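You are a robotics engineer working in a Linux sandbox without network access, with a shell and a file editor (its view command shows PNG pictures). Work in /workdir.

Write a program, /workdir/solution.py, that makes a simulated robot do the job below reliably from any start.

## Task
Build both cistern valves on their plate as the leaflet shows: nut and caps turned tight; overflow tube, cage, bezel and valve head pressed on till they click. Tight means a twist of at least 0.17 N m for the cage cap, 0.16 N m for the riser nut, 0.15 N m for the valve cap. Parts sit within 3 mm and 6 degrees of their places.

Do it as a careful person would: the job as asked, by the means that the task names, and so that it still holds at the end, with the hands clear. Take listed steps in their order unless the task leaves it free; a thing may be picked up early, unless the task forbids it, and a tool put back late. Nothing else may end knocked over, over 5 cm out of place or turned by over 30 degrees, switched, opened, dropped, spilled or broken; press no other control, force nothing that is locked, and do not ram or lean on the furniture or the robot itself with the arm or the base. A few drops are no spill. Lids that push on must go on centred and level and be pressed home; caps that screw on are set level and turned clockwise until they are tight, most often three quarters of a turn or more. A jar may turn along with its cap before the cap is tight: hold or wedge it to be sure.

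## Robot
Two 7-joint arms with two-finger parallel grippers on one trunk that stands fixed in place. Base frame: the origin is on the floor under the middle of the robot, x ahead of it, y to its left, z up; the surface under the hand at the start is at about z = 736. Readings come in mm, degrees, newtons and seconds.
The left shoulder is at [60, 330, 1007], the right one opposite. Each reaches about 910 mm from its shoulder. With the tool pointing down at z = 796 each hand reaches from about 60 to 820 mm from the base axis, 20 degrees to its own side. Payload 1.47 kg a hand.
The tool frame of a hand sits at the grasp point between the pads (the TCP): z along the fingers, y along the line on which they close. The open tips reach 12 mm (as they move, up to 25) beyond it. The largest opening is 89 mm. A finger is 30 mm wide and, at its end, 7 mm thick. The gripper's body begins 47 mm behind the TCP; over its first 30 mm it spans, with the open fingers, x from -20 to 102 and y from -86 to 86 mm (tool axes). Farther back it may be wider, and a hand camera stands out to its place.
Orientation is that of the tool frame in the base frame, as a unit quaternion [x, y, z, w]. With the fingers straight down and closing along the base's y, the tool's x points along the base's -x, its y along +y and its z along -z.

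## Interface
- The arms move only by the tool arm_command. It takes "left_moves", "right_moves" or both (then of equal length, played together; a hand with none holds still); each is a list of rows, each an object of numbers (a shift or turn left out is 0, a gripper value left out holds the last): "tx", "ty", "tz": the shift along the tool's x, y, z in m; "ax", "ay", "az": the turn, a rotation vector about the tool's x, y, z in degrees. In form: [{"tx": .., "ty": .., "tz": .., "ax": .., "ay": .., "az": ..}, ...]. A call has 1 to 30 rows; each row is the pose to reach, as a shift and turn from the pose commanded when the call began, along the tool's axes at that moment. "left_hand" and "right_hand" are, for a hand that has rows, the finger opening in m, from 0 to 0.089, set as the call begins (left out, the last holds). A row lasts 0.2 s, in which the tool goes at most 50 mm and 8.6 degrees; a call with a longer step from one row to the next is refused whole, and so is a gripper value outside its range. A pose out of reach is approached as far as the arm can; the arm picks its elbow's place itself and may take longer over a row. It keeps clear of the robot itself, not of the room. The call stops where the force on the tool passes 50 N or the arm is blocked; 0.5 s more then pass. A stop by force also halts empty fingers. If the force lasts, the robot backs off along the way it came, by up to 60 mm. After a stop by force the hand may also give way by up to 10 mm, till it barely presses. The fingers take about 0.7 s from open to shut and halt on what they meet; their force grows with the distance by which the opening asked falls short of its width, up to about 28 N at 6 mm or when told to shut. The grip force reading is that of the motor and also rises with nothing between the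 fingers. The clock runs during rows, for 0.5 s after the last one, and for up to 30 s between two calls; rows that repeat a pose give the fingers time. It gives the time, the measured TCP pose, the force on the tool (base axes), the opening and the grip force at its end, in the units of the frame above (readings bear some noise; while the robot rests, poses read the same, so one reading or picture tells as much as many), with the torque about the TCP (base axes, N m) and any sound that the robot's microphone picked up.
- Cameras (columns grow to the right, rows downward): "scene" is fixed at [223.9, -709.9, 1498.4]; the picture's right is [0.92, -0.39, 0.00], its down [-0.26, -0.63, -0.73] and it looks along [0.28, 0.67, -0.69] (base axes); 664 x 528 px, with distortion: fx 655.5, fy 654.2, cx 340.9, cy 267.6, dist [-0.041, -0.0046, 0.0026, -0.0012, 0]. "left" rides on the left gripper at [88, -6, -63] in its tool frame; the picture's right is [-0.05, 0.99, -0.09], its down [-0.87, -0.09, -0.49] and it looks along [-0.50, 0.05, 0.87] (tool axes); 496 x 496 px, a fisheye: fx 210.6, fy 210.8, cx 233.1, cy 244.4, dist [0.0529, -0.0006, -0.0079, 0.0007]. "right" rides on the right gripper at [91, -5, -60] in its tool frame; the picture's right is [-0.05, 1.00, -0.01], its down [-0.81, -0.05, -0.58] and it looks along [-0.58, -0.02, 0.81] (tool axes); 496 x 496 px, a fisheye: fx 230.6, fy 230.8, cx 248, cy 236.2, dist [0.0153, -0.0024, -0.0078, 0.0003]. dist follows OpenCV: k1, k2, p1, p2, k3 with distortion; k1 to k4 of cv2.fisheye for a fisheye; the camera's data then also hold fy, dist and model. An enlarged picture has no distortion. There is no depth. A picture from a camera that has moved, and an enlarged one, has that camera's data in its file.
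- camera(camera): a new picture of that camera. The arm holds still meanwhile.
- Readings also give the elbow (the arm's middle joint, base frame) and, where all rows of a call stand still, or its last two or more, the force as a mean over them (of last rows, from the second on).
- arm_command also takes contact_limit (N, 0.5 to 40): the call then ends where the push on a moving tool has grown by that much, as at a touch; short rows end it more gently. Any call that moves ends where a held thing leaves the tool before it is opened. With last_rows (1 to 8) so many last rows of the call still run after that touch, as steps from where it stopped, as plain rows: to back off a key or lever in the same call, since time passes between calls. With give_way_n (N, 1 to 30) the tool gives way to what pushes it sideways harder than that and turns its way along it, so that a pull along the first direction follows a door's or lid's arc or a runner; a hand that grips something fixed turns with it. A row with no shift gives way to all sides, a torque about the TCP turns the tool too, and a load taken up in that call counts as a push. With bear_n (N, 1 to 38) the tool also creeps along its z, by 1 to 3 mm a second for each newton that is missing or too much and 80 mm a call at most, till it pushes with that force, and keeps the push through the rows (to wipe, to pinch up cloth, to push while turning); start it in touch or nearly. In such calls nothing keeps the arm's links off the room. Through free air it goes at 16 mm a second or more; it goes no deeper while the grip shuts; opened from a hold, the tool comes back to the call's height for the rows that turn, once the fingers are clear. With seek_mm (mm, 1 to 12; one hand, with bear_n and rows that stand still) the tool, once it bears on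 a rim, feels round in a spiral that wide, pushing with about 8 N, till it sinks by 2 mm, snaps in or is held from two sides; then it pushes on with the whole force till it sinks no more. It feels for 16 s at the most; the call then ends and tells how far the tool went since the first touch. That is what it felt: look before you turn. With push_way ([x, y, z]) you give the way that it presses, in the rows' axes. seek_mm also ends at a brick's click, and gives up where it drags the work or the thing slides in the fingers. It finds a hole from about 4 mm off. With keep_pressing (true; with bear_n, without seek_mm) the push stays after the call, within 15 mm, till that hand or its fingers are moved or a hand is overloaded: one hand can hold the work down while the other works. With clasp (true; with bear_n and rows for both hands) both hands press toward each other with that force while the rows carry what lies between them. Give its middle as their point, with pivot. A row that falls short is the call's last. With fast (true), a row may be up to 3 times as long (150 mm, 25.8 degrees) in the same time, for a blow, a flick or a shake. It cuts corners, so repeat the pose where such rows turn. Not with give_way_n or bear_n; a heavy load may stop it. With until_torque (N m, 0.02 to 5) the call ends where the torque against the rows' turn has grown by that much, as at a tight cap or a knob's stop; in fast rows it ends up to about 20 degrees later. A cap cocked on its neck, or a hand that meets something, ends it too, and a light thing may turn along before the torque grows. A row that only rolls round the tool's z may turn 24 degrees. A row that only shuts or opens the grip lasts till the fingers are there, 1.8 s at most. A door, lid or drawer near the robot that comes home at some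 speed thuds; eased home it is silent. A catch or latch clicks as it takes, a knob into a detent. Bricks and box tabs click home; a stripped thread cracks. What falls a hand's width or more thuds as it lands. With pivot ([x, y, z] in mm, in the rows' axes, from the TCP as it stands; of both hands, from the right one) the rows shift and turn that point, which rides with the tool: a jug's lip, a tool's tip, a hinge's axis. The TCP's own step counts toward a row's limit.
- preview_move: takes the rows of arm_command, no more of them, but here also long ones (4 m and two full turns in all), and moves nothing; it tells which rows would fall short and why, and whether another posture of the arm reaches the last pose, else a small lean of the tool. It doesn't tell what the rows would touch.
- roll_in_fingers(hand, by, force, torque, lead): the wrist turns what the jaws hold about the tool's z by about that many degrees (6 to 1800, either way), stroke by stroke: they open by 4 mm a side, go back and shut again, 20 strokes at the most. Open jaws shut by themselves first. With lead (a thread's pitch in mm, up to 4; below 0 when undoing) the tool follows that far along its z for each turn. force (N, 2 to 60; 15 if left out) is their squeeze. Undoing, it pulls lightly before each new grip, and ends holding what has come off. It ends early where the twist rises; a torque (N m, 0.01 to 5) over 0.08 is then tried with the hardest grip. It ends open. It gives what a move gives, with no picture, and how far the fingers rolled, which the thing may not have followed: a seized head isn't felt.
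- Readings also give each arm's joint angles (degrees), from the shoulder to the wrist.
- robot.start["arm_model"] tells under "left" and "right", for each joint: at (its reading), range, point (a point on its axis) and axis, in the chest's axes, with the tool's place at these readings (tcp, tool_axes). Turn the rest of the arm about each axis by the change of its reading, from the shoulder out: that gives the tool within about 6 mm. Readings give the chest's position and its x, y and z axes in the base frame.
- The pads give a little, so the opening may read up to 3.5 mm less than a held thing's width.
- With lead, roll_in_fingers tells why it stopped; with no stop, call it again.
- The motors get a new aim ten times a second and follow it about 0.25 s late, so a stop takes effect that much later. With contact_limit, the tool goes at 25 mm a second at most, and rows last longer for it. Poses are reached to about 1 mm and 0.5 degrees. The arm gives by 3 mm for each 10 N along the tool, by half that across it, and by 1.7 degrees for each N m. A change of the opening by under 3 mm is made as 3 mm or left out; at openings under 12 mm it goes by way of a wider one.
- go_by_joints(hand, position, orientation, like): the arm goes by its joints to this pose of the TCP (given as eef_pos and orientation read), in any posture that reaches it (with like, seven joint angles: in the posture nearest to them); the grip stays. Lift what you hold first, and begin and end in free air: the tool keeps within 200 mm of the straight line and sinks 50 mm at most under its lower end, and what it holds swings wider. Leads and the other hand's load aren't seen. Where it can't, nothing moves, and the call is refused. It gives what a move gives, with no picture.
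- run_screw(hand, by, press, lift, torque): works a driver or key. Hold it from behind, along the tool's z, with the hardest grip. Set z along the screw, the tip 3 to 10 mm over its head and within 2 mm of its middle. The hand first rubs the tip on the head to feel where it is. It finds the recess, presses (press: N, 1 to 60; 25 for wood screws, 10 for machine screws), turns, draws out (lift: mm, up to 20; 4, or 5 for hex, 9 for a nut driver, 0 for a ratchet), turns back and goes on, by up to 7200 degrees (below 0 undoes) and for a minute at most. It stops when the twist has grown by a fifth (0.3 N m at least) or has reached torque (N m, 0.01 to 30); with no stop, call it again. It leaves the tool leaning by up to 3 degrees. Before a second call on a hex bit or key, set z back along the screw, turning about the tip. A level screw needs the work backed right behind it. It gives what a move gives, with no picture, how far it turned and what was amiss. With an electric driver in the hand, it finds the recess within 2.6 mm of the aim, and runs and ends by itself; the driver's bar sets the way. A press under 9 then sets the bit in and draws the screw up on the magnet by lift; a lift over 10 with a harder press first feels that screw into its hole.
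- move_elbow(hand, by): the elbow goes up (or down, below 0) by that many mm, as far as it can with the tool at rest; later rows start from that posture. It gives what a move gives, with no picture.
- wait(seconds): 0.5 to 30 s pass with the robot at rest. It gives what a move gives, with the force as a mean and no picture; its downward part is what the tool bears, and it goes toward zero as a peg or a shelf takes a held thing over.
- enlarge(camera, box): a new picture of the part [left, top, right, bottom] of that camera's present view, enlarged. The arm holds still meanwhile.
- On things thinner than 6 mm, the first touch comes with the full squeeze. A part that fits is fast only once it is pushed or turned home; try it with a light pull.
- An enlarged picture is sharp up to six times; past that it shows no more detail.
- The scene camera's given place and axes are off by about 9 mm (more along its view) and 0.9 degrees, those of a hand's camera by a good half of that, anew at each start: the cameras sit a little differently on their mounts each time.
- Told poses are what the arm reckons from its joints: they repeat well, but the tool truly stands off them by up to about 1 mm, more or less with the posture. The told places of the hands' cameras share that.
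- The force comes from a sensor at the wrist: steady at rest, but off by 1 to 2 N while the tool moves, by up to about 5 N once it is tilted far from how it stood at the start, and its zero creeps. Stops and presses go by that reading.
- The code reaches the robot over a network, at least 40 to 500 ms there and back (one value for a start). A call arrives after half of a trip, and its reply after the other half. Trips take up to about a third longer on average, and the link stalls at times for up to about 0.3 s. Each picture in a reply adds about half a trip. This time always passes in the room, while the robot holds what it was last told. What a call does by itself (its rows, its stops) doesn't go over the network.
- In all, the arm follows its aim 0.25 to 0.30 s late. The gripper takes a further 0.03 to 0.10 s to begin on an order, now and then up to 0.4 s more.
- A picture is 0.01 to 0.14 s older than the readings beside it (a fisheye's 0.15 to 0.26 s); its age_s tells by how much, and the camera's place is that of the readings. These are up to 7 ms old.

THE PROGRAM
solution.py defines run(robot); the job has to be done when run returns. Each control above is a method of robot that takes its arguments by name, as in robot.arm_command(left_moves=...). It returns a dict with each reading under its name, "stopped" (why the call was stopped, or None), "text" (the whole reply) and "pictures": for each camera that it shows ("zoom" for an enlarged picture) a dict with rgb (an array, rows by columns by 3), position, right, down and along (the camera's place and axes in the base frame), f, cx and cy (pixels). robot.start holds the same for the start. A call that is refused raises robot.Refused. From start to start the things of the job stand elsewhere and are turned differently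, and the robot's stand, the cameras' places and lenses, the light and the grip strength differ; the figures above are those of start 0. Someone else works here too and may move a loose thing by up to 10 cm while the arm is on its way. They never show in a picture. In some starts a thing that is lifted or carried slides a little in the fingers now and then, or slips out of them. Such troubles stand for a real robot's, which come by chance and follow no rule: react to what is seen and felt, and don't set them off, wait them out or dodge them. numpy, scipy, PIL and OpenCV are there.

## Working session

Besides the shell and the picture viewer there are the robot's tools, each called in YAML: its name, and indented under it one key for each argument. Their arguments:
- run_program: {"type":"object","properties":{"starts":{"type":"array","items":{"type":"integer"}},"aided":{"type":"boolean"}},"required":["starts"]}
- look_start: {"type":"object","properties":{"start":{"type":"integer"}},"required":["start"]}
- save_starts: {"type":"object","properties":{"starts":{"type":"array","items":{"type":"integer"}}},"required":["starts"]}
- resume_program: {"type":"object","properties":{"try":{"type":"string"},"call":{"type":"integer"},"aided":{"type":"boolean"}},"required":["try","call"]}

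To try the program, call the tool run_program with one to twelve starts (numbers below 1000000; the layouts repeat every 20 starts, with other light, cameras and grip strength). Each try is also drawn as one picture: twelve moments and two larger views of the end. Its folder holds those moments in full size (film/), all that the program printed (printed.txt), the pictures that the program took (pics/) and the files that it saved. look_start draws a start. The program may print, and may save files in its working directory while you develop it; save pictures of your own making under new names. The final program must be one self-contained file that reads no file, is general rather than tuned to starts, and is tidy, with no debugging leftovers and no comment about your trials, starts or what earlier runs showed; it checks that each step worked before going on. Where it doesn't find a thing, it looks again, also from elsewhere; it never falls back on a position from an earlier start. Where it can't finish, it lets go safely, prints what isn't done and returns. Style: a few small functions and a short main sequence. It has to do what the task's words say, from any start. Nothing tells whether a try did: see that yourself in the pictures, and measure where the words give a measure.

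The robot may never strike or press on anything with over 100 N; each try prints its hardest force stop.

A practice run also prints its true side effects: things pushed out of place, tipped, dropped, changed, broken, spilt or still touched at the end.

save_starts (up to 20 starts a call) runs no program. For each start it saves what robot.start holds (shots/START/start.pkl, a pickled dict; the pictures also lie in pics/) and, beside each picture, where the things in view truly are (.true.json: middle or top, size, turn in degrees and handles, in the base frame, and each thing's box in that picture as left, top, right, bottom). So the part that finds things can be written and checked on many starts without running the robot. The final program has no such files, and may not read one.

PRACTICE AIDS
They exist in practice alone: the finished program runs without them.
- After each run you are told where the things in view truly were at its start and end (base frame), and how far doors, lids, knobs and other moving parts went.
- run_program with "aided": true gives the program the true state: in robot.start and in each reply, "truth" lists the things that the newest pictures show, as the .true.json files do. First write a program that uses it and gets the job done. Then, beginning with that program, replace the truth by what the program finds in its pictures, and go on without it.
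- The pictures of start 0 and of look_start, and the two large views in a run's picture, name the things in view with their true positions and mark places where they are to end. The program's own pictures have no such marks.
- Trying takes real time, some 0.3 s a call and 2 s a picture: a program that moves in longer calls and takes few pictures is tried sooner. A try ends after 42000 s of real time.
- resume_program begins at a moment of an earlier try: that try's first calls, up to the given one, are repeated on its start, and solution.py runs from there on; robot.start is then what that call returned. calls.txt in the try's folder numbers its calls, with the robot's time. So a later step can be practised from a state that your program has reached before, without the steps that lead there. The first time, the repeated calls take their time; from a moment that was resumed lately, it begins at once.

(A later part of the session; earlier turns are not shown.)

View /tmp/sc0.png

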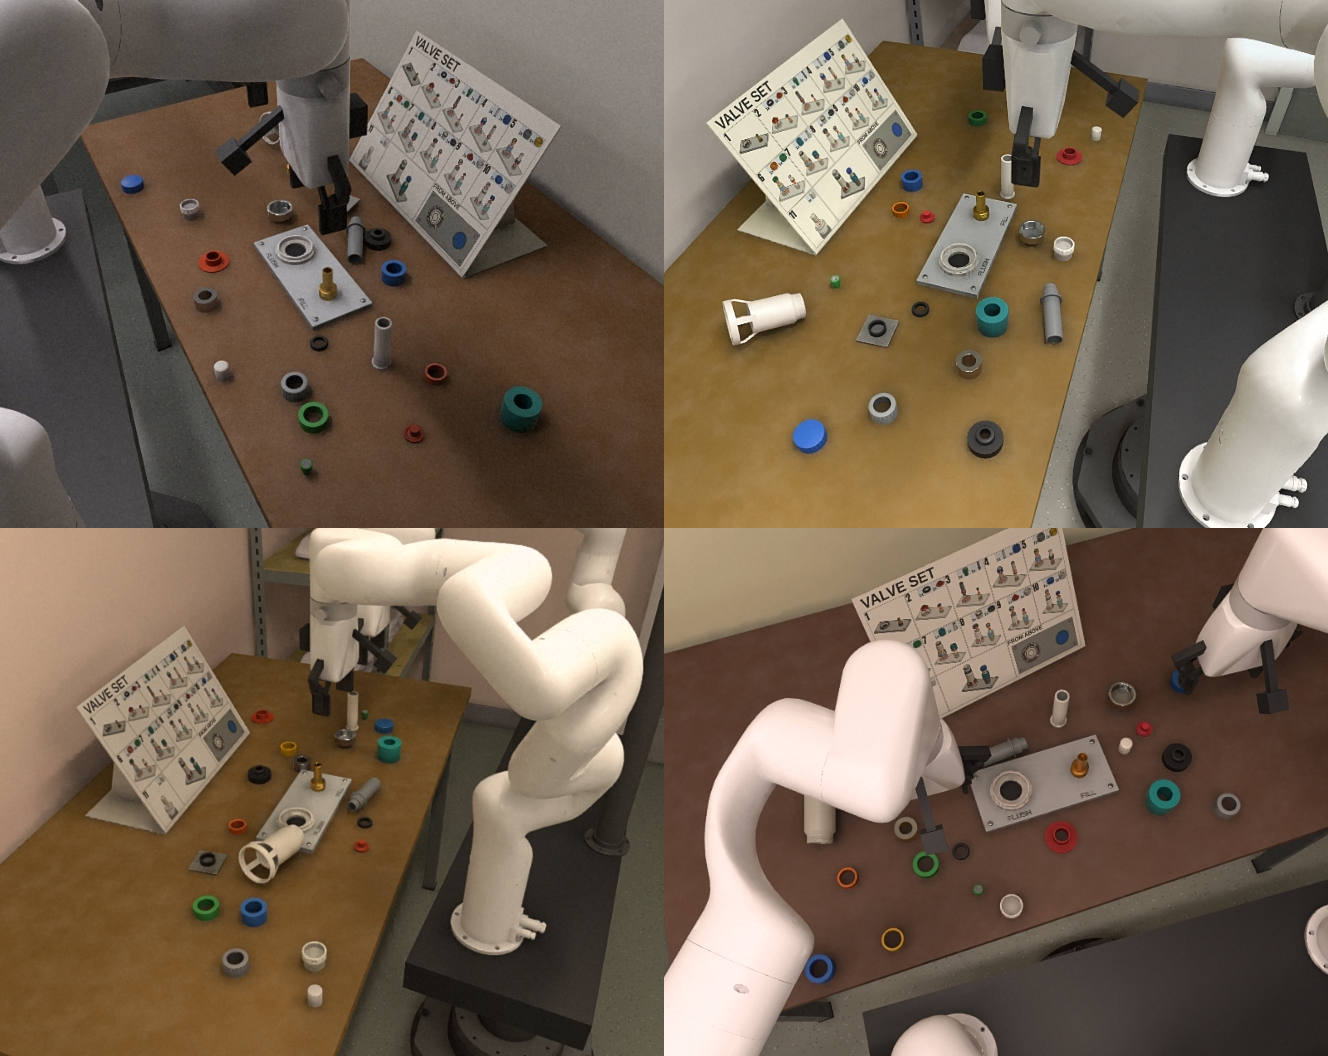

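View /tmp/sc1.png

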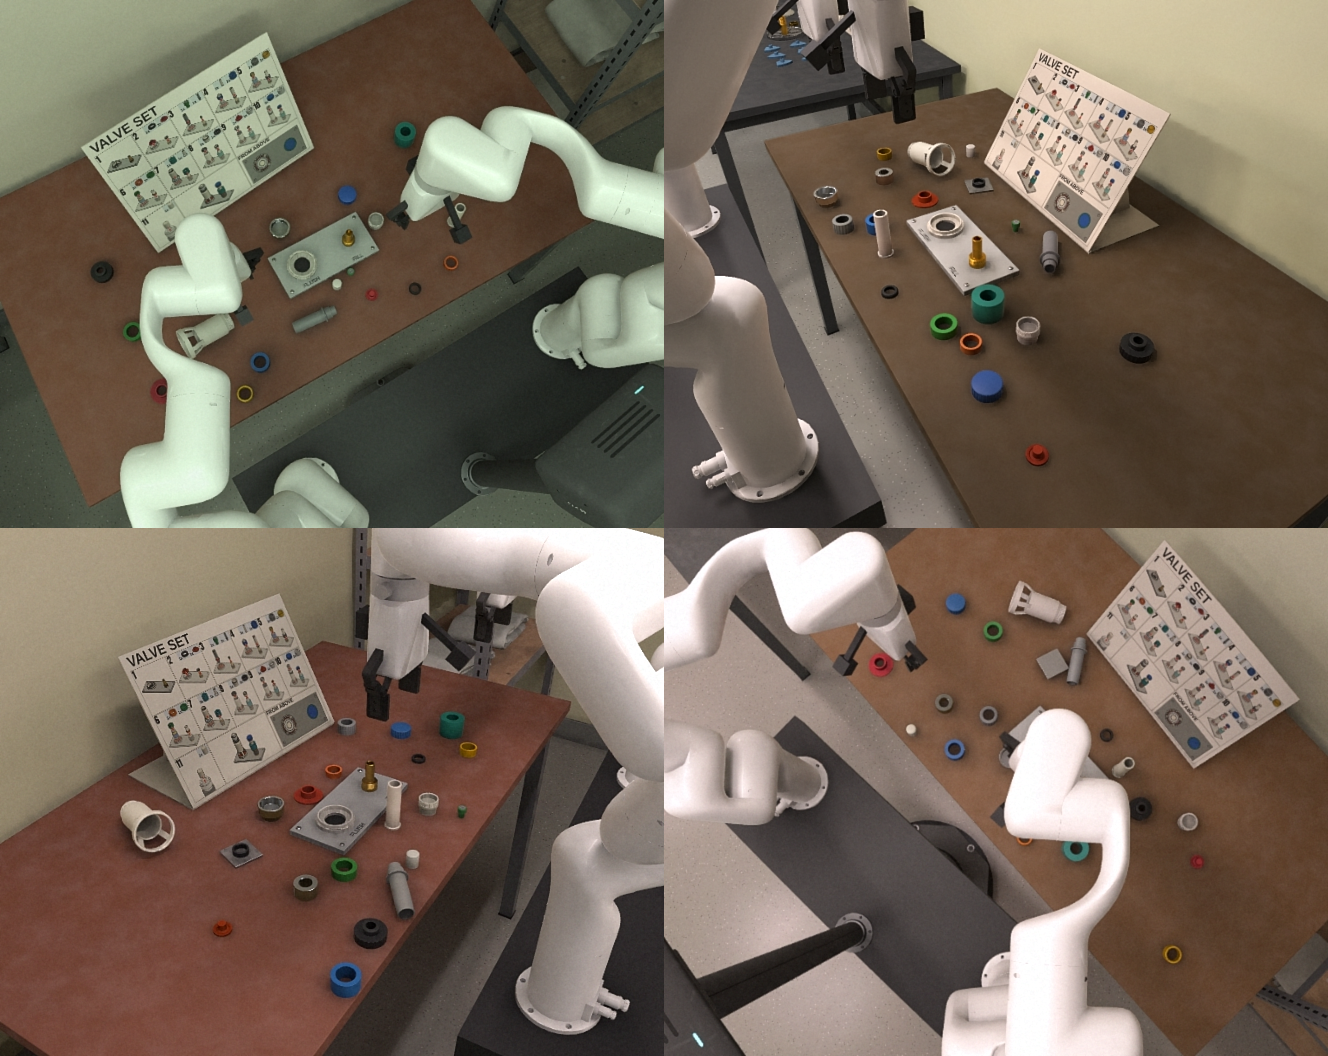

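View /tmp/sc2.png

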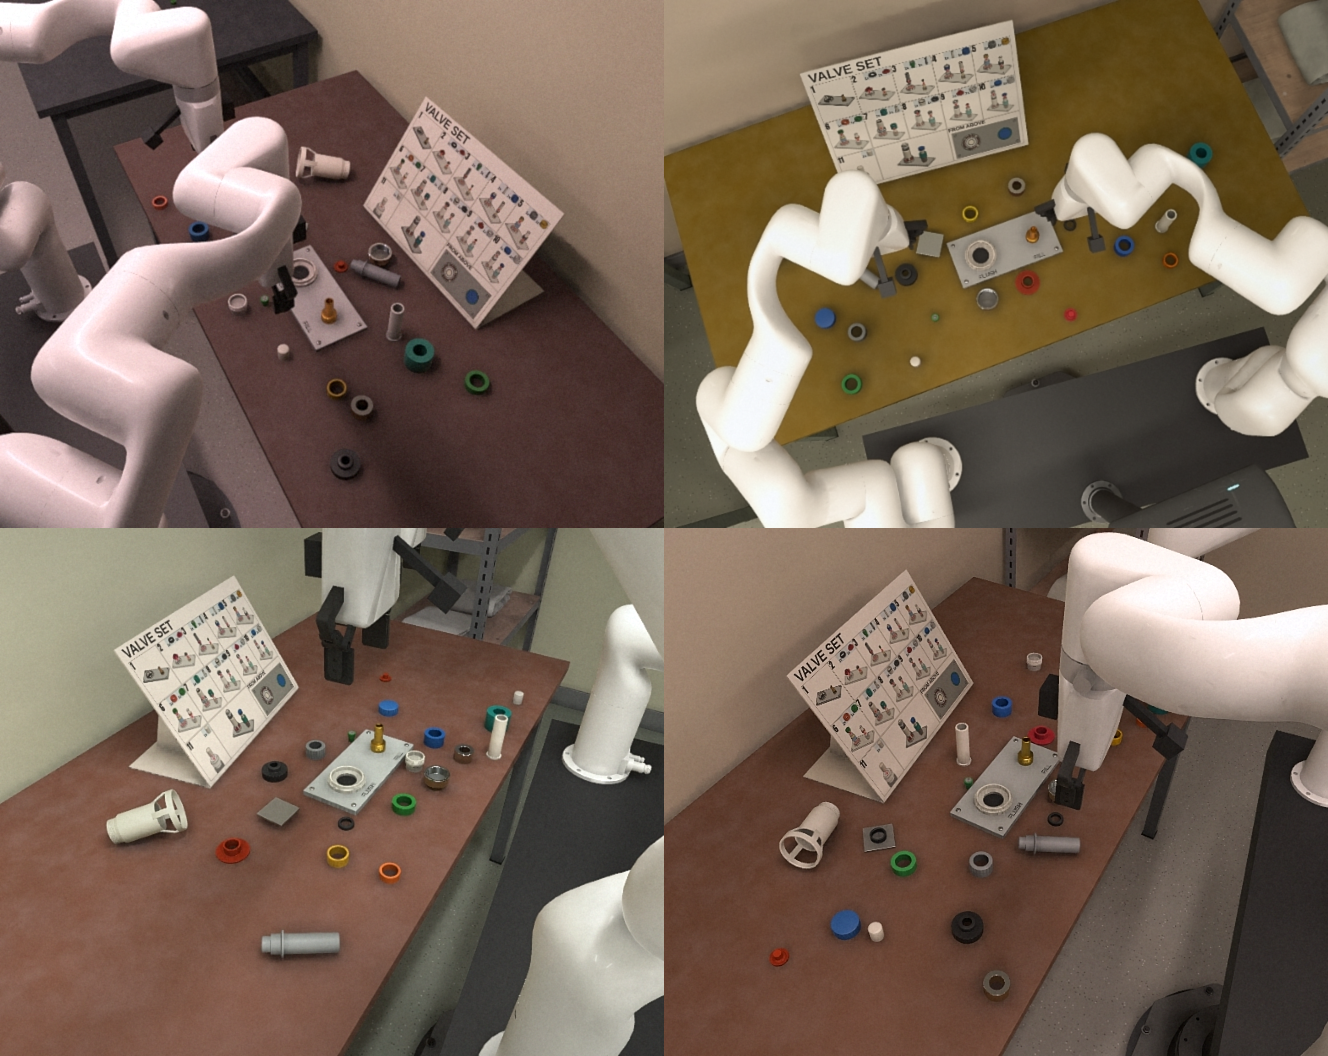

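View /tmp/sc3.png

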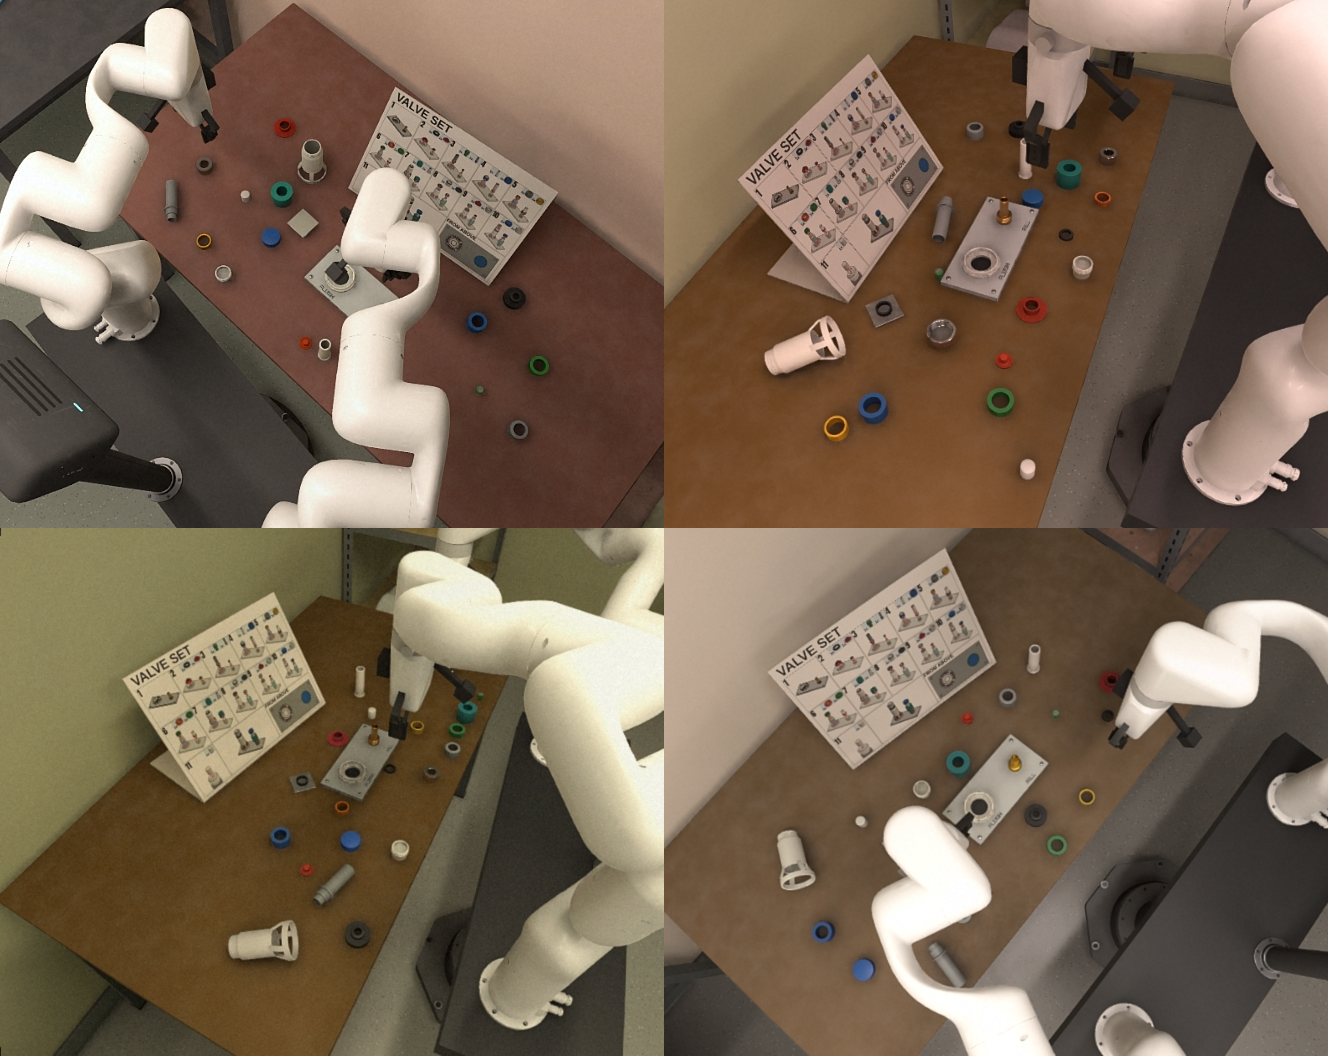

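View /tmp/sc4.png

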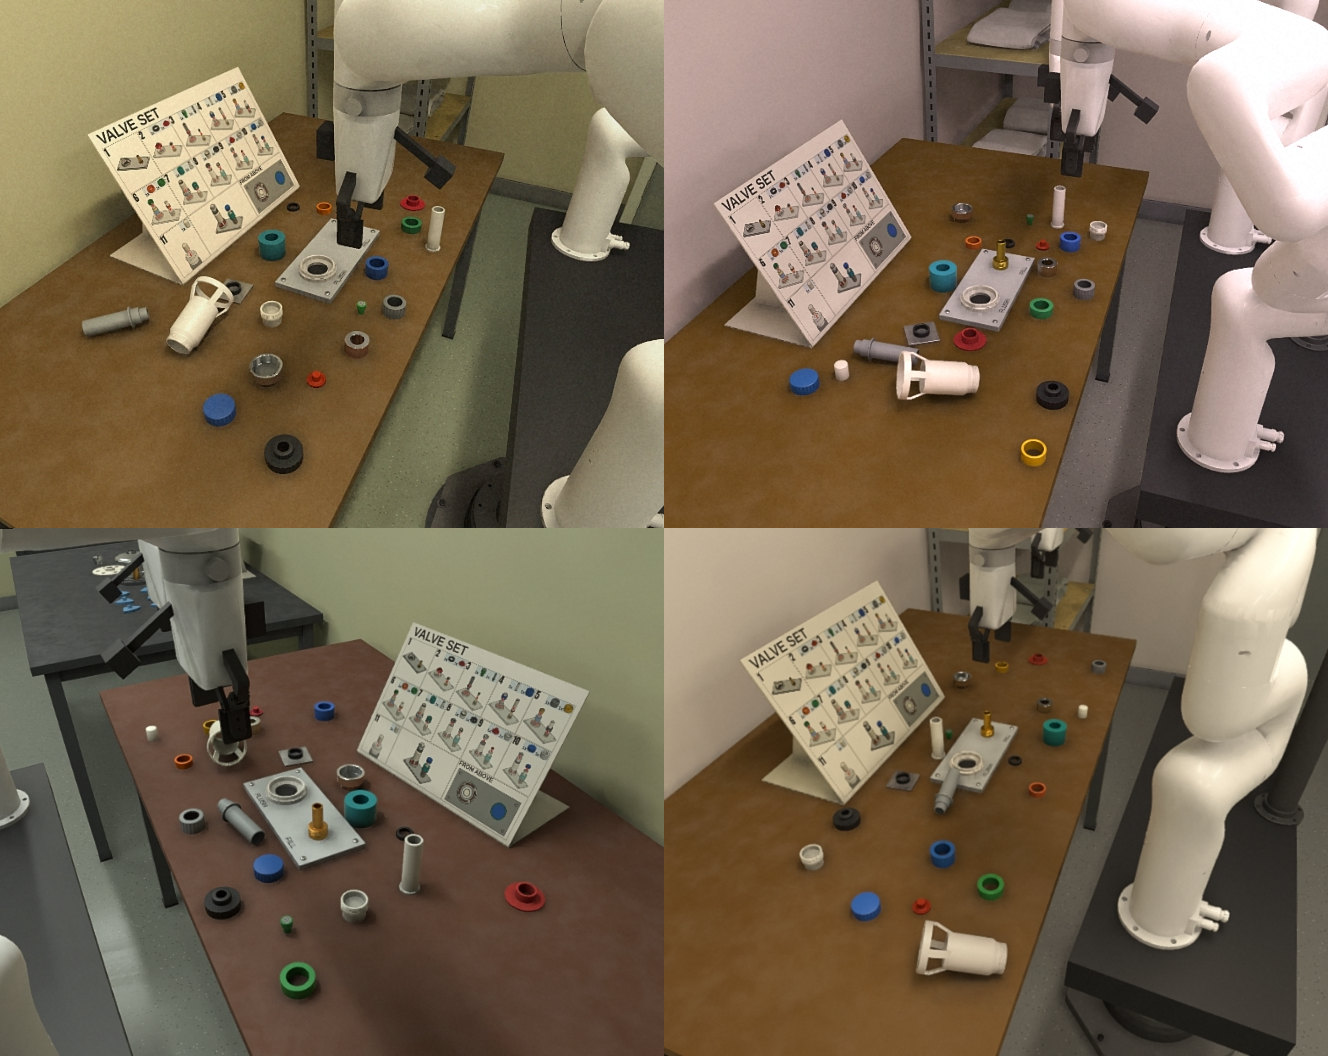

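```bash
cd /workdir; cat > solution.py <<'EOF'
import numpy as np
from PIL import Image
def run(robot):
    import time
    boxes=[[130,10,370,190],[135,55,215,135],[185,40,265,120],[235,30,315,110],[285,15,365,95],[150,95,230,175],[200,80,280,160],[250,70,330,150],[295,60,375,140],[270,105,370,165],[160,130,280,190]]
    for i,b in enumerate(boxes):
        t=time.time()
        r=robot.enlarge(camera='scene',box=b)
        print(i,time.time()-t,r['text'][:200] if i==0 else '',{k:(v if k!='rgb' else v.shape) for k,v in r['pictures']['zoom'].items()}, list(r['pictures']))
    print(r.keys()); print(r['text'])
    print(robot.start.get('truth'))
EOF
```

```text
(no output)
```

run_program:
  starts: [9]
  aided: true

```text
start 9: the program ran to its end; ended at 6 s after 11 calls; force stops 0; side effects: none; picture: runs/002_start9/film.png
truly, at the start (base frame, mm): outlet seal middle [397.0, 26.0, 754.0], turned -98.0 degrees; half flush float middle [420.0, -208.0, 758.0], turned 87.0 degrees; float spacer middle [585.0, 111.0, 754.0], turned -86.0 degrees; full flush float middle [275.0, 458.0, 754.0], turned 107.0 degrees; ring button middle [621.0, -10.0, 757.0], turned 128.0 degrees; centre button middle [287.0, 311.0, 758.0], turned 120.0 degrees; cone washer middle [503.0, -106.0, 749.0], turned -44.0 degrees; grit filter middle [370.0, 246.0, 756.0], turned 58.0 degrees; riser pipe middle [445.0, -310.0, 790.0], turned 45.0 degrees; float stop middle [362.0, -302.0, 752.0], turned 54.0 degrees; fill float middle [582.0, -444.0, 765.0], turned 115.0 degrees; diaphragm middle [301.0, -47.0, 753.0], turned -157.0 degrees; overflow tube middle [517.0, 385.0, 762.0], turned 147.0 degrees; valve cage middle [615.0, 542.0, 778.0], turned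 99.0 degrees; cage cap middle [485.0, 286.0, 757.0], turned 171.0 degrees; button bezel middle [379.0, 124.0, 760.0], turned -73.0 degrees
truly, at the end (base frame, mm): outlet seal middle [397.0, 26.0, 754.0], turned -98.0 degrees; half flush float middle [420.0, -208.0, 758.0], turned 87.0 degrees; float spacer middle [585.0, 111.0, 754.0], turned -86.0 degrees; full flush float middle [275.0, 458.0, 754.0], turned 107.0 degrees; ring button middle [621.0, -10.0, 757.0], turned 128.0 degrees; centre button middle [287.0, 311.0, 758.0], turned 120.0 degrees; cone washer middle [503.0, -106.0, 749.0], turned -44.0 degrees; grit filter middle [370.0, 246.0, 756.0], turned 58.0 degrees; riser pipe middle [445.0, -310.0, 790.0], turned 45.0 degrees; float stop middle [362.0, -302.0, 752.0], turned 54.0 degrees; fill float middle [582.0, -444.0, 765.0], turned 115.0 degrees; diaphragm middle [301.0, -47.0, 753.0], turned -157.0 degrees; overflow tube middle [517.0, 385.0, 762.0], turned 147.0 degrees; valve cage middle [615.0, 542.0, 778.0], turned 99.0 degrees; cage cap middle [485.0, 286.0, 757.0], turned 171.0 degrees; button bezel middle [379.0, 124.0, 760.0], turned -73.0 degrees
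f': 3746.6, 'cx': 914.9, 'cy': 860.2, 'age_s': 0.082, 'rgb': (524, 664, 3)} ['zoom']
dict_keys(['stopped', 'text', '5.49 times; it has an f, cx and cy of its own', 'truth', 'pictures'])
5.49 times; it has an f, cx and cy of its own
[{'name': 'outlet seal', 'centre': [397.0, 26.0, 754.0], 'size': [56.0, 56.0, 17.0], 'yaw': -98.0, 'tilt': 0, 'foot_top_z': [745.0, 762.0]}, {'name': 'half flush float', 'centre': [420.0, -208.0, 758.0], 'size': [42.0, 42.0, 25.0], 'yaw': 87.0, 'tilt': 0, 'foot_top_z': [745.0, 770.0]}, {'name': 'float spacer', 'centre': [585.0, 111.0, 754.0], 'size': [35.0, 35.0, 17.0], 'yaw': -86.0, 'tilt': 0, 'foot_top_z': [745.0, 762.0]}, {'name': 'full flush float', 'centre': [275.0, 458.0, 754.0], 'size': [42.0, 42.0, 17.0], 'yaw': 107.0, 'tilt': 0, 'foot_top_z': [745.0, 762.0]}, {'name': 'ring button', 'centre': [621.0, -10.0, 757.0], 'size': [39.0, 39.0, 23.0], 'yaw': 128.0, 'tilt': 0, 'foot_top_z': [745.0, 768.0]}, {'name': 'centre button', 'centre': [287.0, 311.0, 758.0], 'size': [21.0, 21.0, 26.0], 'yaw': 120.0, 'tilt': 0, 'foot_top_z': [745.0, 772.0]}, {'name': 'cone washer', 'centre': [503.0, -106.0, 749.0], 'size': [29.0, 29.0, 8.0], 'yaw': -44.0, 'tilt': 0, 'foot_top_z': [745.0, 753.0]}, {'name': 'grit filter', 'centre': [370.0, 246.0, 756.0], 'size': [16.0, 16.0, 21.0], 'yaw': 58.0, 'tilt': 0, 'foot_top_z': [745.0, 766.0]}, {'name': 'riser pipe', 'centre': [445.0, -310.0, 790.0], 'size': [30.0, 30.0, 91.0], 'yaw': 45.0, 'tilt': 0, 'foot_top_z': [745.0, 836.0]}, {'name': 'float stop', 'centre': [362.0, -302.0, 752.0], 'size': [33.0, 33.0, 13.0], 'yaw': 54.0, 'tilt': 0, 'foot_top_z': [745.0, 759.0]}, {'name': 'fill float', 'centre': [582.0, -444.0, 765.0], 'size': [52.0, 52.0, 40.0], 'yaw': 115.0, 'tilt': 0, 'foot_top_z': [745.0, 786.0]}, {'name':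 'diaphragm', 'centre': [301.0, -47.0, 753.0], 'size': [29.0, 29.0, 15.0], 'yaw': -157.0, 'tilt': 0, 'foot_top_z': [745.0, 761.0]}, {'name': 'overflow tube', 'centre': [517.0, 385.0, 762.0], 'size': [37.0, 37.0, 104.0], 'yaw': 147.0, 'tilt': 94, 'foot_top_z': [737.0, 787.0]}, {'name': 'valve cage', 'centre': [615.0, 542.0, 778.0], 'size': [92.0, 92.0, 118.0], 'yaw': 99.0, 'tilt': 102, 'foot_top_z': [721.0, 836.0]}, {'name': 'cage cap', 'centre': [485.0, 286.0, 757.0], 'size': [50.0, 50.0, 24.0], 'yaw': 171.0, 'tilt': 0, 'foot_top_z': [745.0, 769.0]}, {'name': 'button bezel', 'centre': [379.0, 124.0, 760.0], 'size': [48.0, 48.0, 29.0], 'yaw': -73.0, 'tilt': 0, 'foot_top_z': [745.0, 774.0]}]
```

```bash
cd /workdir; ls -R runs/002_start9; cat runs/002_start9/printed.txt | head -12| cut -c1-600; cat runs/002_start9/calls.txt
```

```text
runs/002_start9:
calls.txt
film
film.png
pics
printed.txt
solution.py

runs/002_start9/film:
00_0s.png
01_0s.png
02_0s.png
03_5s.png
04_5s.png
05_5s.png
06_5s.png
07_5s.png
08_5s.png
09_6s.png
10_6s.png
11_6s.png

runs/002_start9/pics:
000_left.json
000_left.png
000_right.json
000_right.png
000_scene.json
000_scene.png
001_zoom.json
001_zoom.png
002_zoom.json
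002_zoom.png
003_zoom.json
003_zoom.png
004_zoom.json
004_zoom.png
005_zoom.json
005_zoom.png
006_zoom.json
006_zoom.png
007_zoom.json
007_zoom.png
008_zoom.json
008_zoom.png
009_zoom.json
009_zoom.png
010_zoom.json
010_zoom.png
012_zoom.json
012_zoom.png
0 0.6659822463989258 2.73 times; it has an f, cx and cy of its own {'position': array([  95.2,  185.5, 2251.5]), 'right': array([-0.2641, -0.9645,  0.    ]), 'down': array([-0.9323,  0.2553, -0.2562]), 'along': array([ 0.2471, -0.0677, -0.9666]), 'f': 1862.2, 'cx': 541.5, 'cy': 726.9, 'age_s': 0.129, 'rgb': (524, 664, 3)} ['zoom']
1 0.6869246959686279  {'position': array([  95.2,  185.5, 2251.5]), 'right': array([-0.2641, -0.9645,  0.    ]), 'down': array([-0.9323,  0.2553, -0.2562]), 'along': array([ 0.2471, -0.0677, -0.9666]), 'f': 4360.8, 'cx': 1302.8, 'cy': 1380.3, 'age_s': 0.1, 'rgb': (524, 664, 3)} ['zoom']
2 0.7035613059997559  {'position': array([  95.2,  185.5, 2251.5]), 'right': array([-0.2641, -0.9645,  0.    ]), 'down': array([-0.9323,  0.2553, -0.2562]), 'along': array([ 0.2471, -0.0677, -0.9666]), 'f': 4365.2, 'cx': 980.7, 'cy': 1476.7, 'age_s': 0.101, 'rgb': (524, 664, 3)} ['zoom']
3 0.686284065246582  {'position': array([  95.2,  185.5, 2251.5]), 'right': array([-0.2641, -0.9645,  0.    ]), 'down': array([-0.9323,  0.2553, -0.2562]), 'along': array([ 0.2471, -0.0677, -0.9666]), 'f': 4374.3, 'cx': 659.2, 'cy': 1543.3, 'age_s': 0.083, 'rgb': (524, 664, 3)} ['zoom']
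4 0.6703884601593018  {'position': array([  95.2,  185.5, 2251.5]), 'right': array([-0.2641, -0.9645,  0.    ]), 'down': array([-0.9323,  0.2553, -0.2562]), 'along': array([ 0.2471, -0.0677, -0.9666]), 'f': 4374.3, 'cx': 335.7, 'cy': 1640.7, 'age_s': 0.111, 'rgb': (524, 664, 3)} ['zoom']
5 0.687413215637207  {'position': array([  95.2,  185.5, 2251.5]), 'right': array([-0.2641, -0.9645,  0.    ]), 'down': array([-0.9323,  0.2553, -0.2562]), 'along': array([ 0.2471, -0.0677, -0.9666]), 'f': 4397.2, 'cx': 1211.2, 'cy': 1127.3, 'age_s': 0.092, 'rgb': (524, 664, 3)} ['zoom']
6 0.700542688369751  {'position': array([  95.2,  185.5, 2251.5]), 'right': array([-0.2641, -0.9645,  0.    ]), 'down': array([-0.9323,  0.2553, -0.2562]), 'along': array([ 0.2471, -0.0677, -0.9666]), 'f': 4401.8, 'cx': 887.4, 'cy': 1224.8, 'age_s': 0.084, 'rgb': (524, 664, 3)} ['zoom']
7 0.6720356941223145  {'position': array([  95.2,  185.5, 2251.5]), 'right': array([-0.2641, -0.9645,  0.    ]), 'down': array([-0.9323,  0.2553, -0.2562]), 'along': array([ 0.2471, -0.0677, -0.9666]), 'f': 4406.3, 'cx': 563.3, 'cy': 1290.2, 'age_s': 0.112, 'rgb': (524, 664, 3)} ['zoom']
8 0.6736295223236084  {'position': array([  95.2,  185.5, 2251.5]), 'right': array([-0.2641, -0.9645,  0.    ]), 'down': array([-0.9323,  0.2553, -0.2562]), 'along': array([ 0.2471, -0.0677, -0.9666]), 'f': 4401.8, 'cx': 271.2, 'cy': 1354.4, 'age_s': 0.073, 'rgb': (524, 664, 3)} ['zoom']
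9 0.6942393779754639  {'position': array([  95.2,  185.5, 2251.5]), 'right': array([-0.2641, -0.9645,  0.    ]), 'down': array([-0.9323,  0.2553, -0.2562]), 'along': array([ 0.2471, -0.0677, -0.9666]), 'f': 4512.4, 'cx': 369.5, 'cy': 1147.2, 'age_s': 0.121, 'rgb': (524, 664, 3)} ['zoom']
10 0.8431346416473389  {'position': array([  95.2,  185.5, 2251.5]), 'right': array([-0.2641, -0.9645,  0.    ]), 'down': array([-0.9323,  0.2553, -0.2562]), 'along': array([ 0.2471, -0.0677, -0.9666]), 'f': 3746.6, 'cx': 914.9, 'cy': 860.2, 'age_s': 0.082, 'rgb': (524, 664, 3)} ['zoom']
dict_keys(['stopped', 'text', '5.49 times; it has an f, cx and cy of its own', 'truth', 'pictures'])
1 0.2 s enlarge
2 0.8 s enlarge
3 1.4 s enlarge
4 2.0 s enlarge
5 2.5 s enlarge
6 3.1 s enlarge
7 3.7 s enlarge
8 4.2 s enlarge
9 4.8 s enlarge
10 5.4 s enlarge
11 6.0 s enlarge
```

View /workdir/runs/002_start9/pics/001_zoom.png

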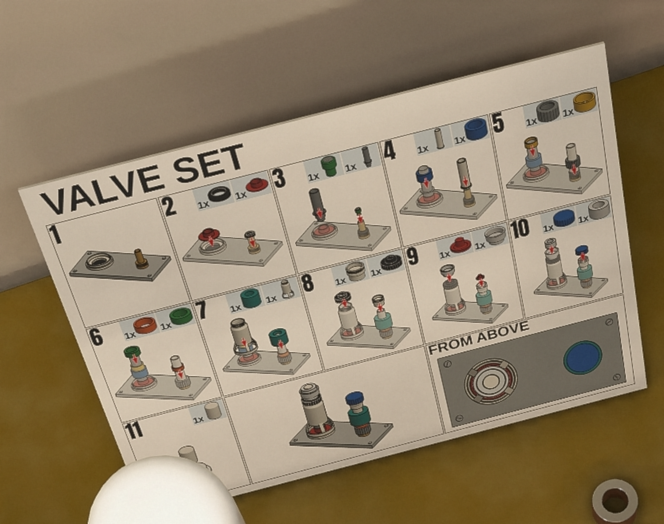

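View /workdir/runs/002_start9/pics/003_zoom.png

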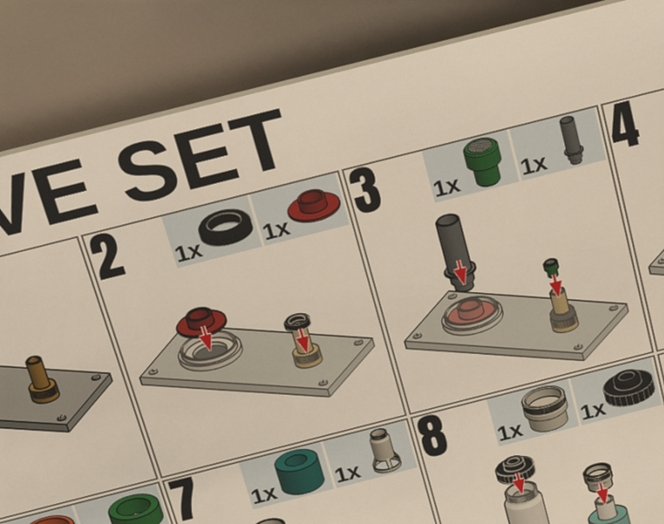

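View /workdir/runs/002_start9/film.png

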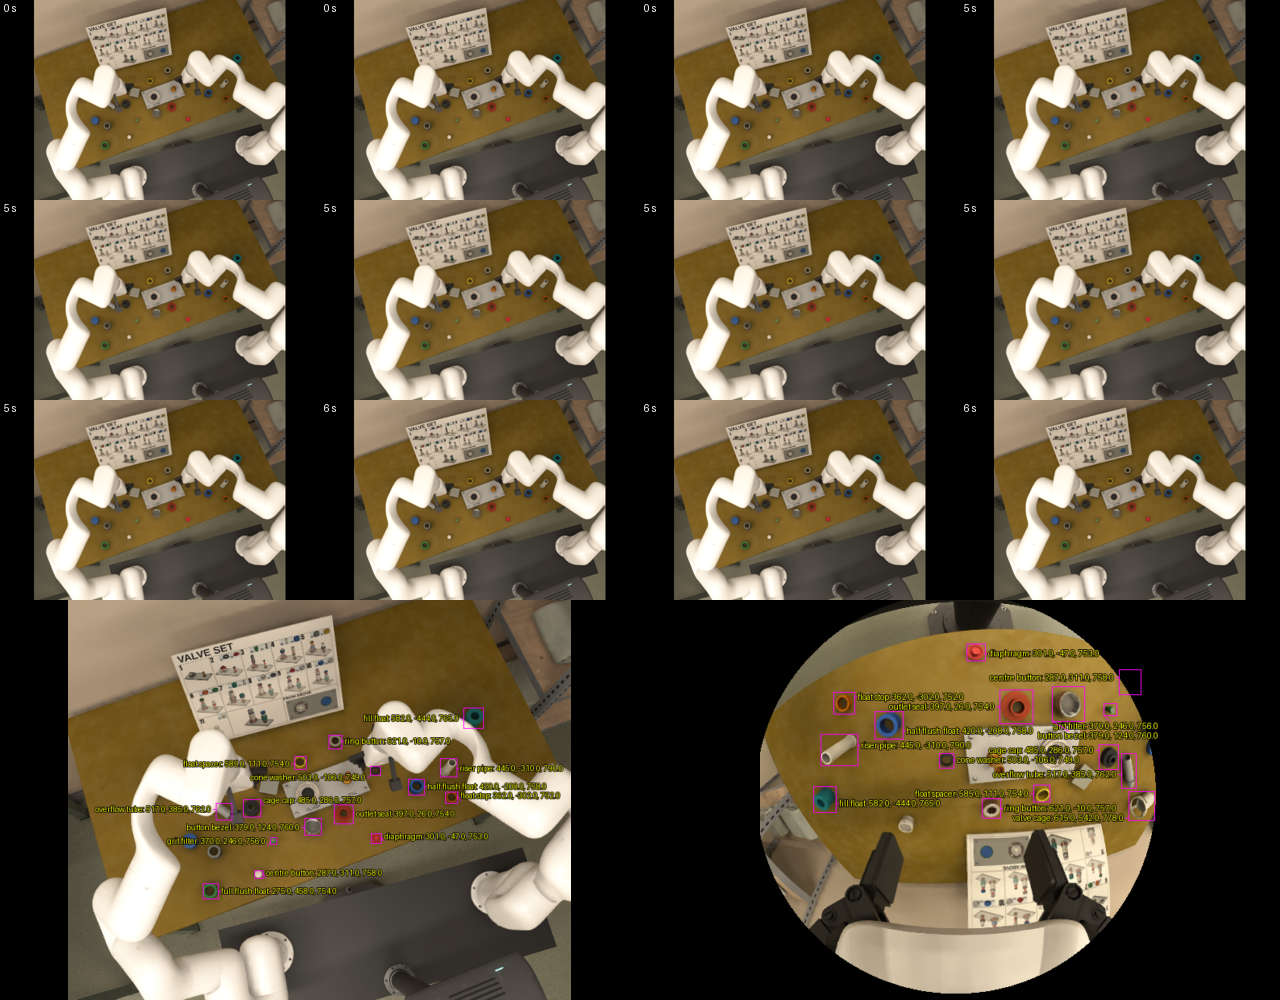

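```bash
cd /workdir; cat > mont.py <<'EOF'
import sys
from PIL import Image
out,cols,scale=sys.argv[1],int(sys.argv[2]),float(sys.argv[3])
ims=[Image.open(f).convert('RGB') for f in sys.argv[4:]]
ims=[i.resize((int(i.width*scale),int(i.height*scale)),Image.LANCZOS) for i in ims]
w=max(i.width for i in ims);h=max(i.height for i in ims)
M=Image.new('RGB',(w*cols,h*((len(ims)+cols-1)//cols)))
for k,i in enumerate(ims): M.paste(i,((k%cols)*w,(k//cols)*h))
M.save(out)
EOF
cd runs/002_start9/pics; python3 /workdir/mont.py /tmp/a.png 2 1 004_zoom.png 005_zoom.png 006_zoom.png 008_zoom.png 009_zoom.png 012_zoom.png
```

```text
(no output)
```

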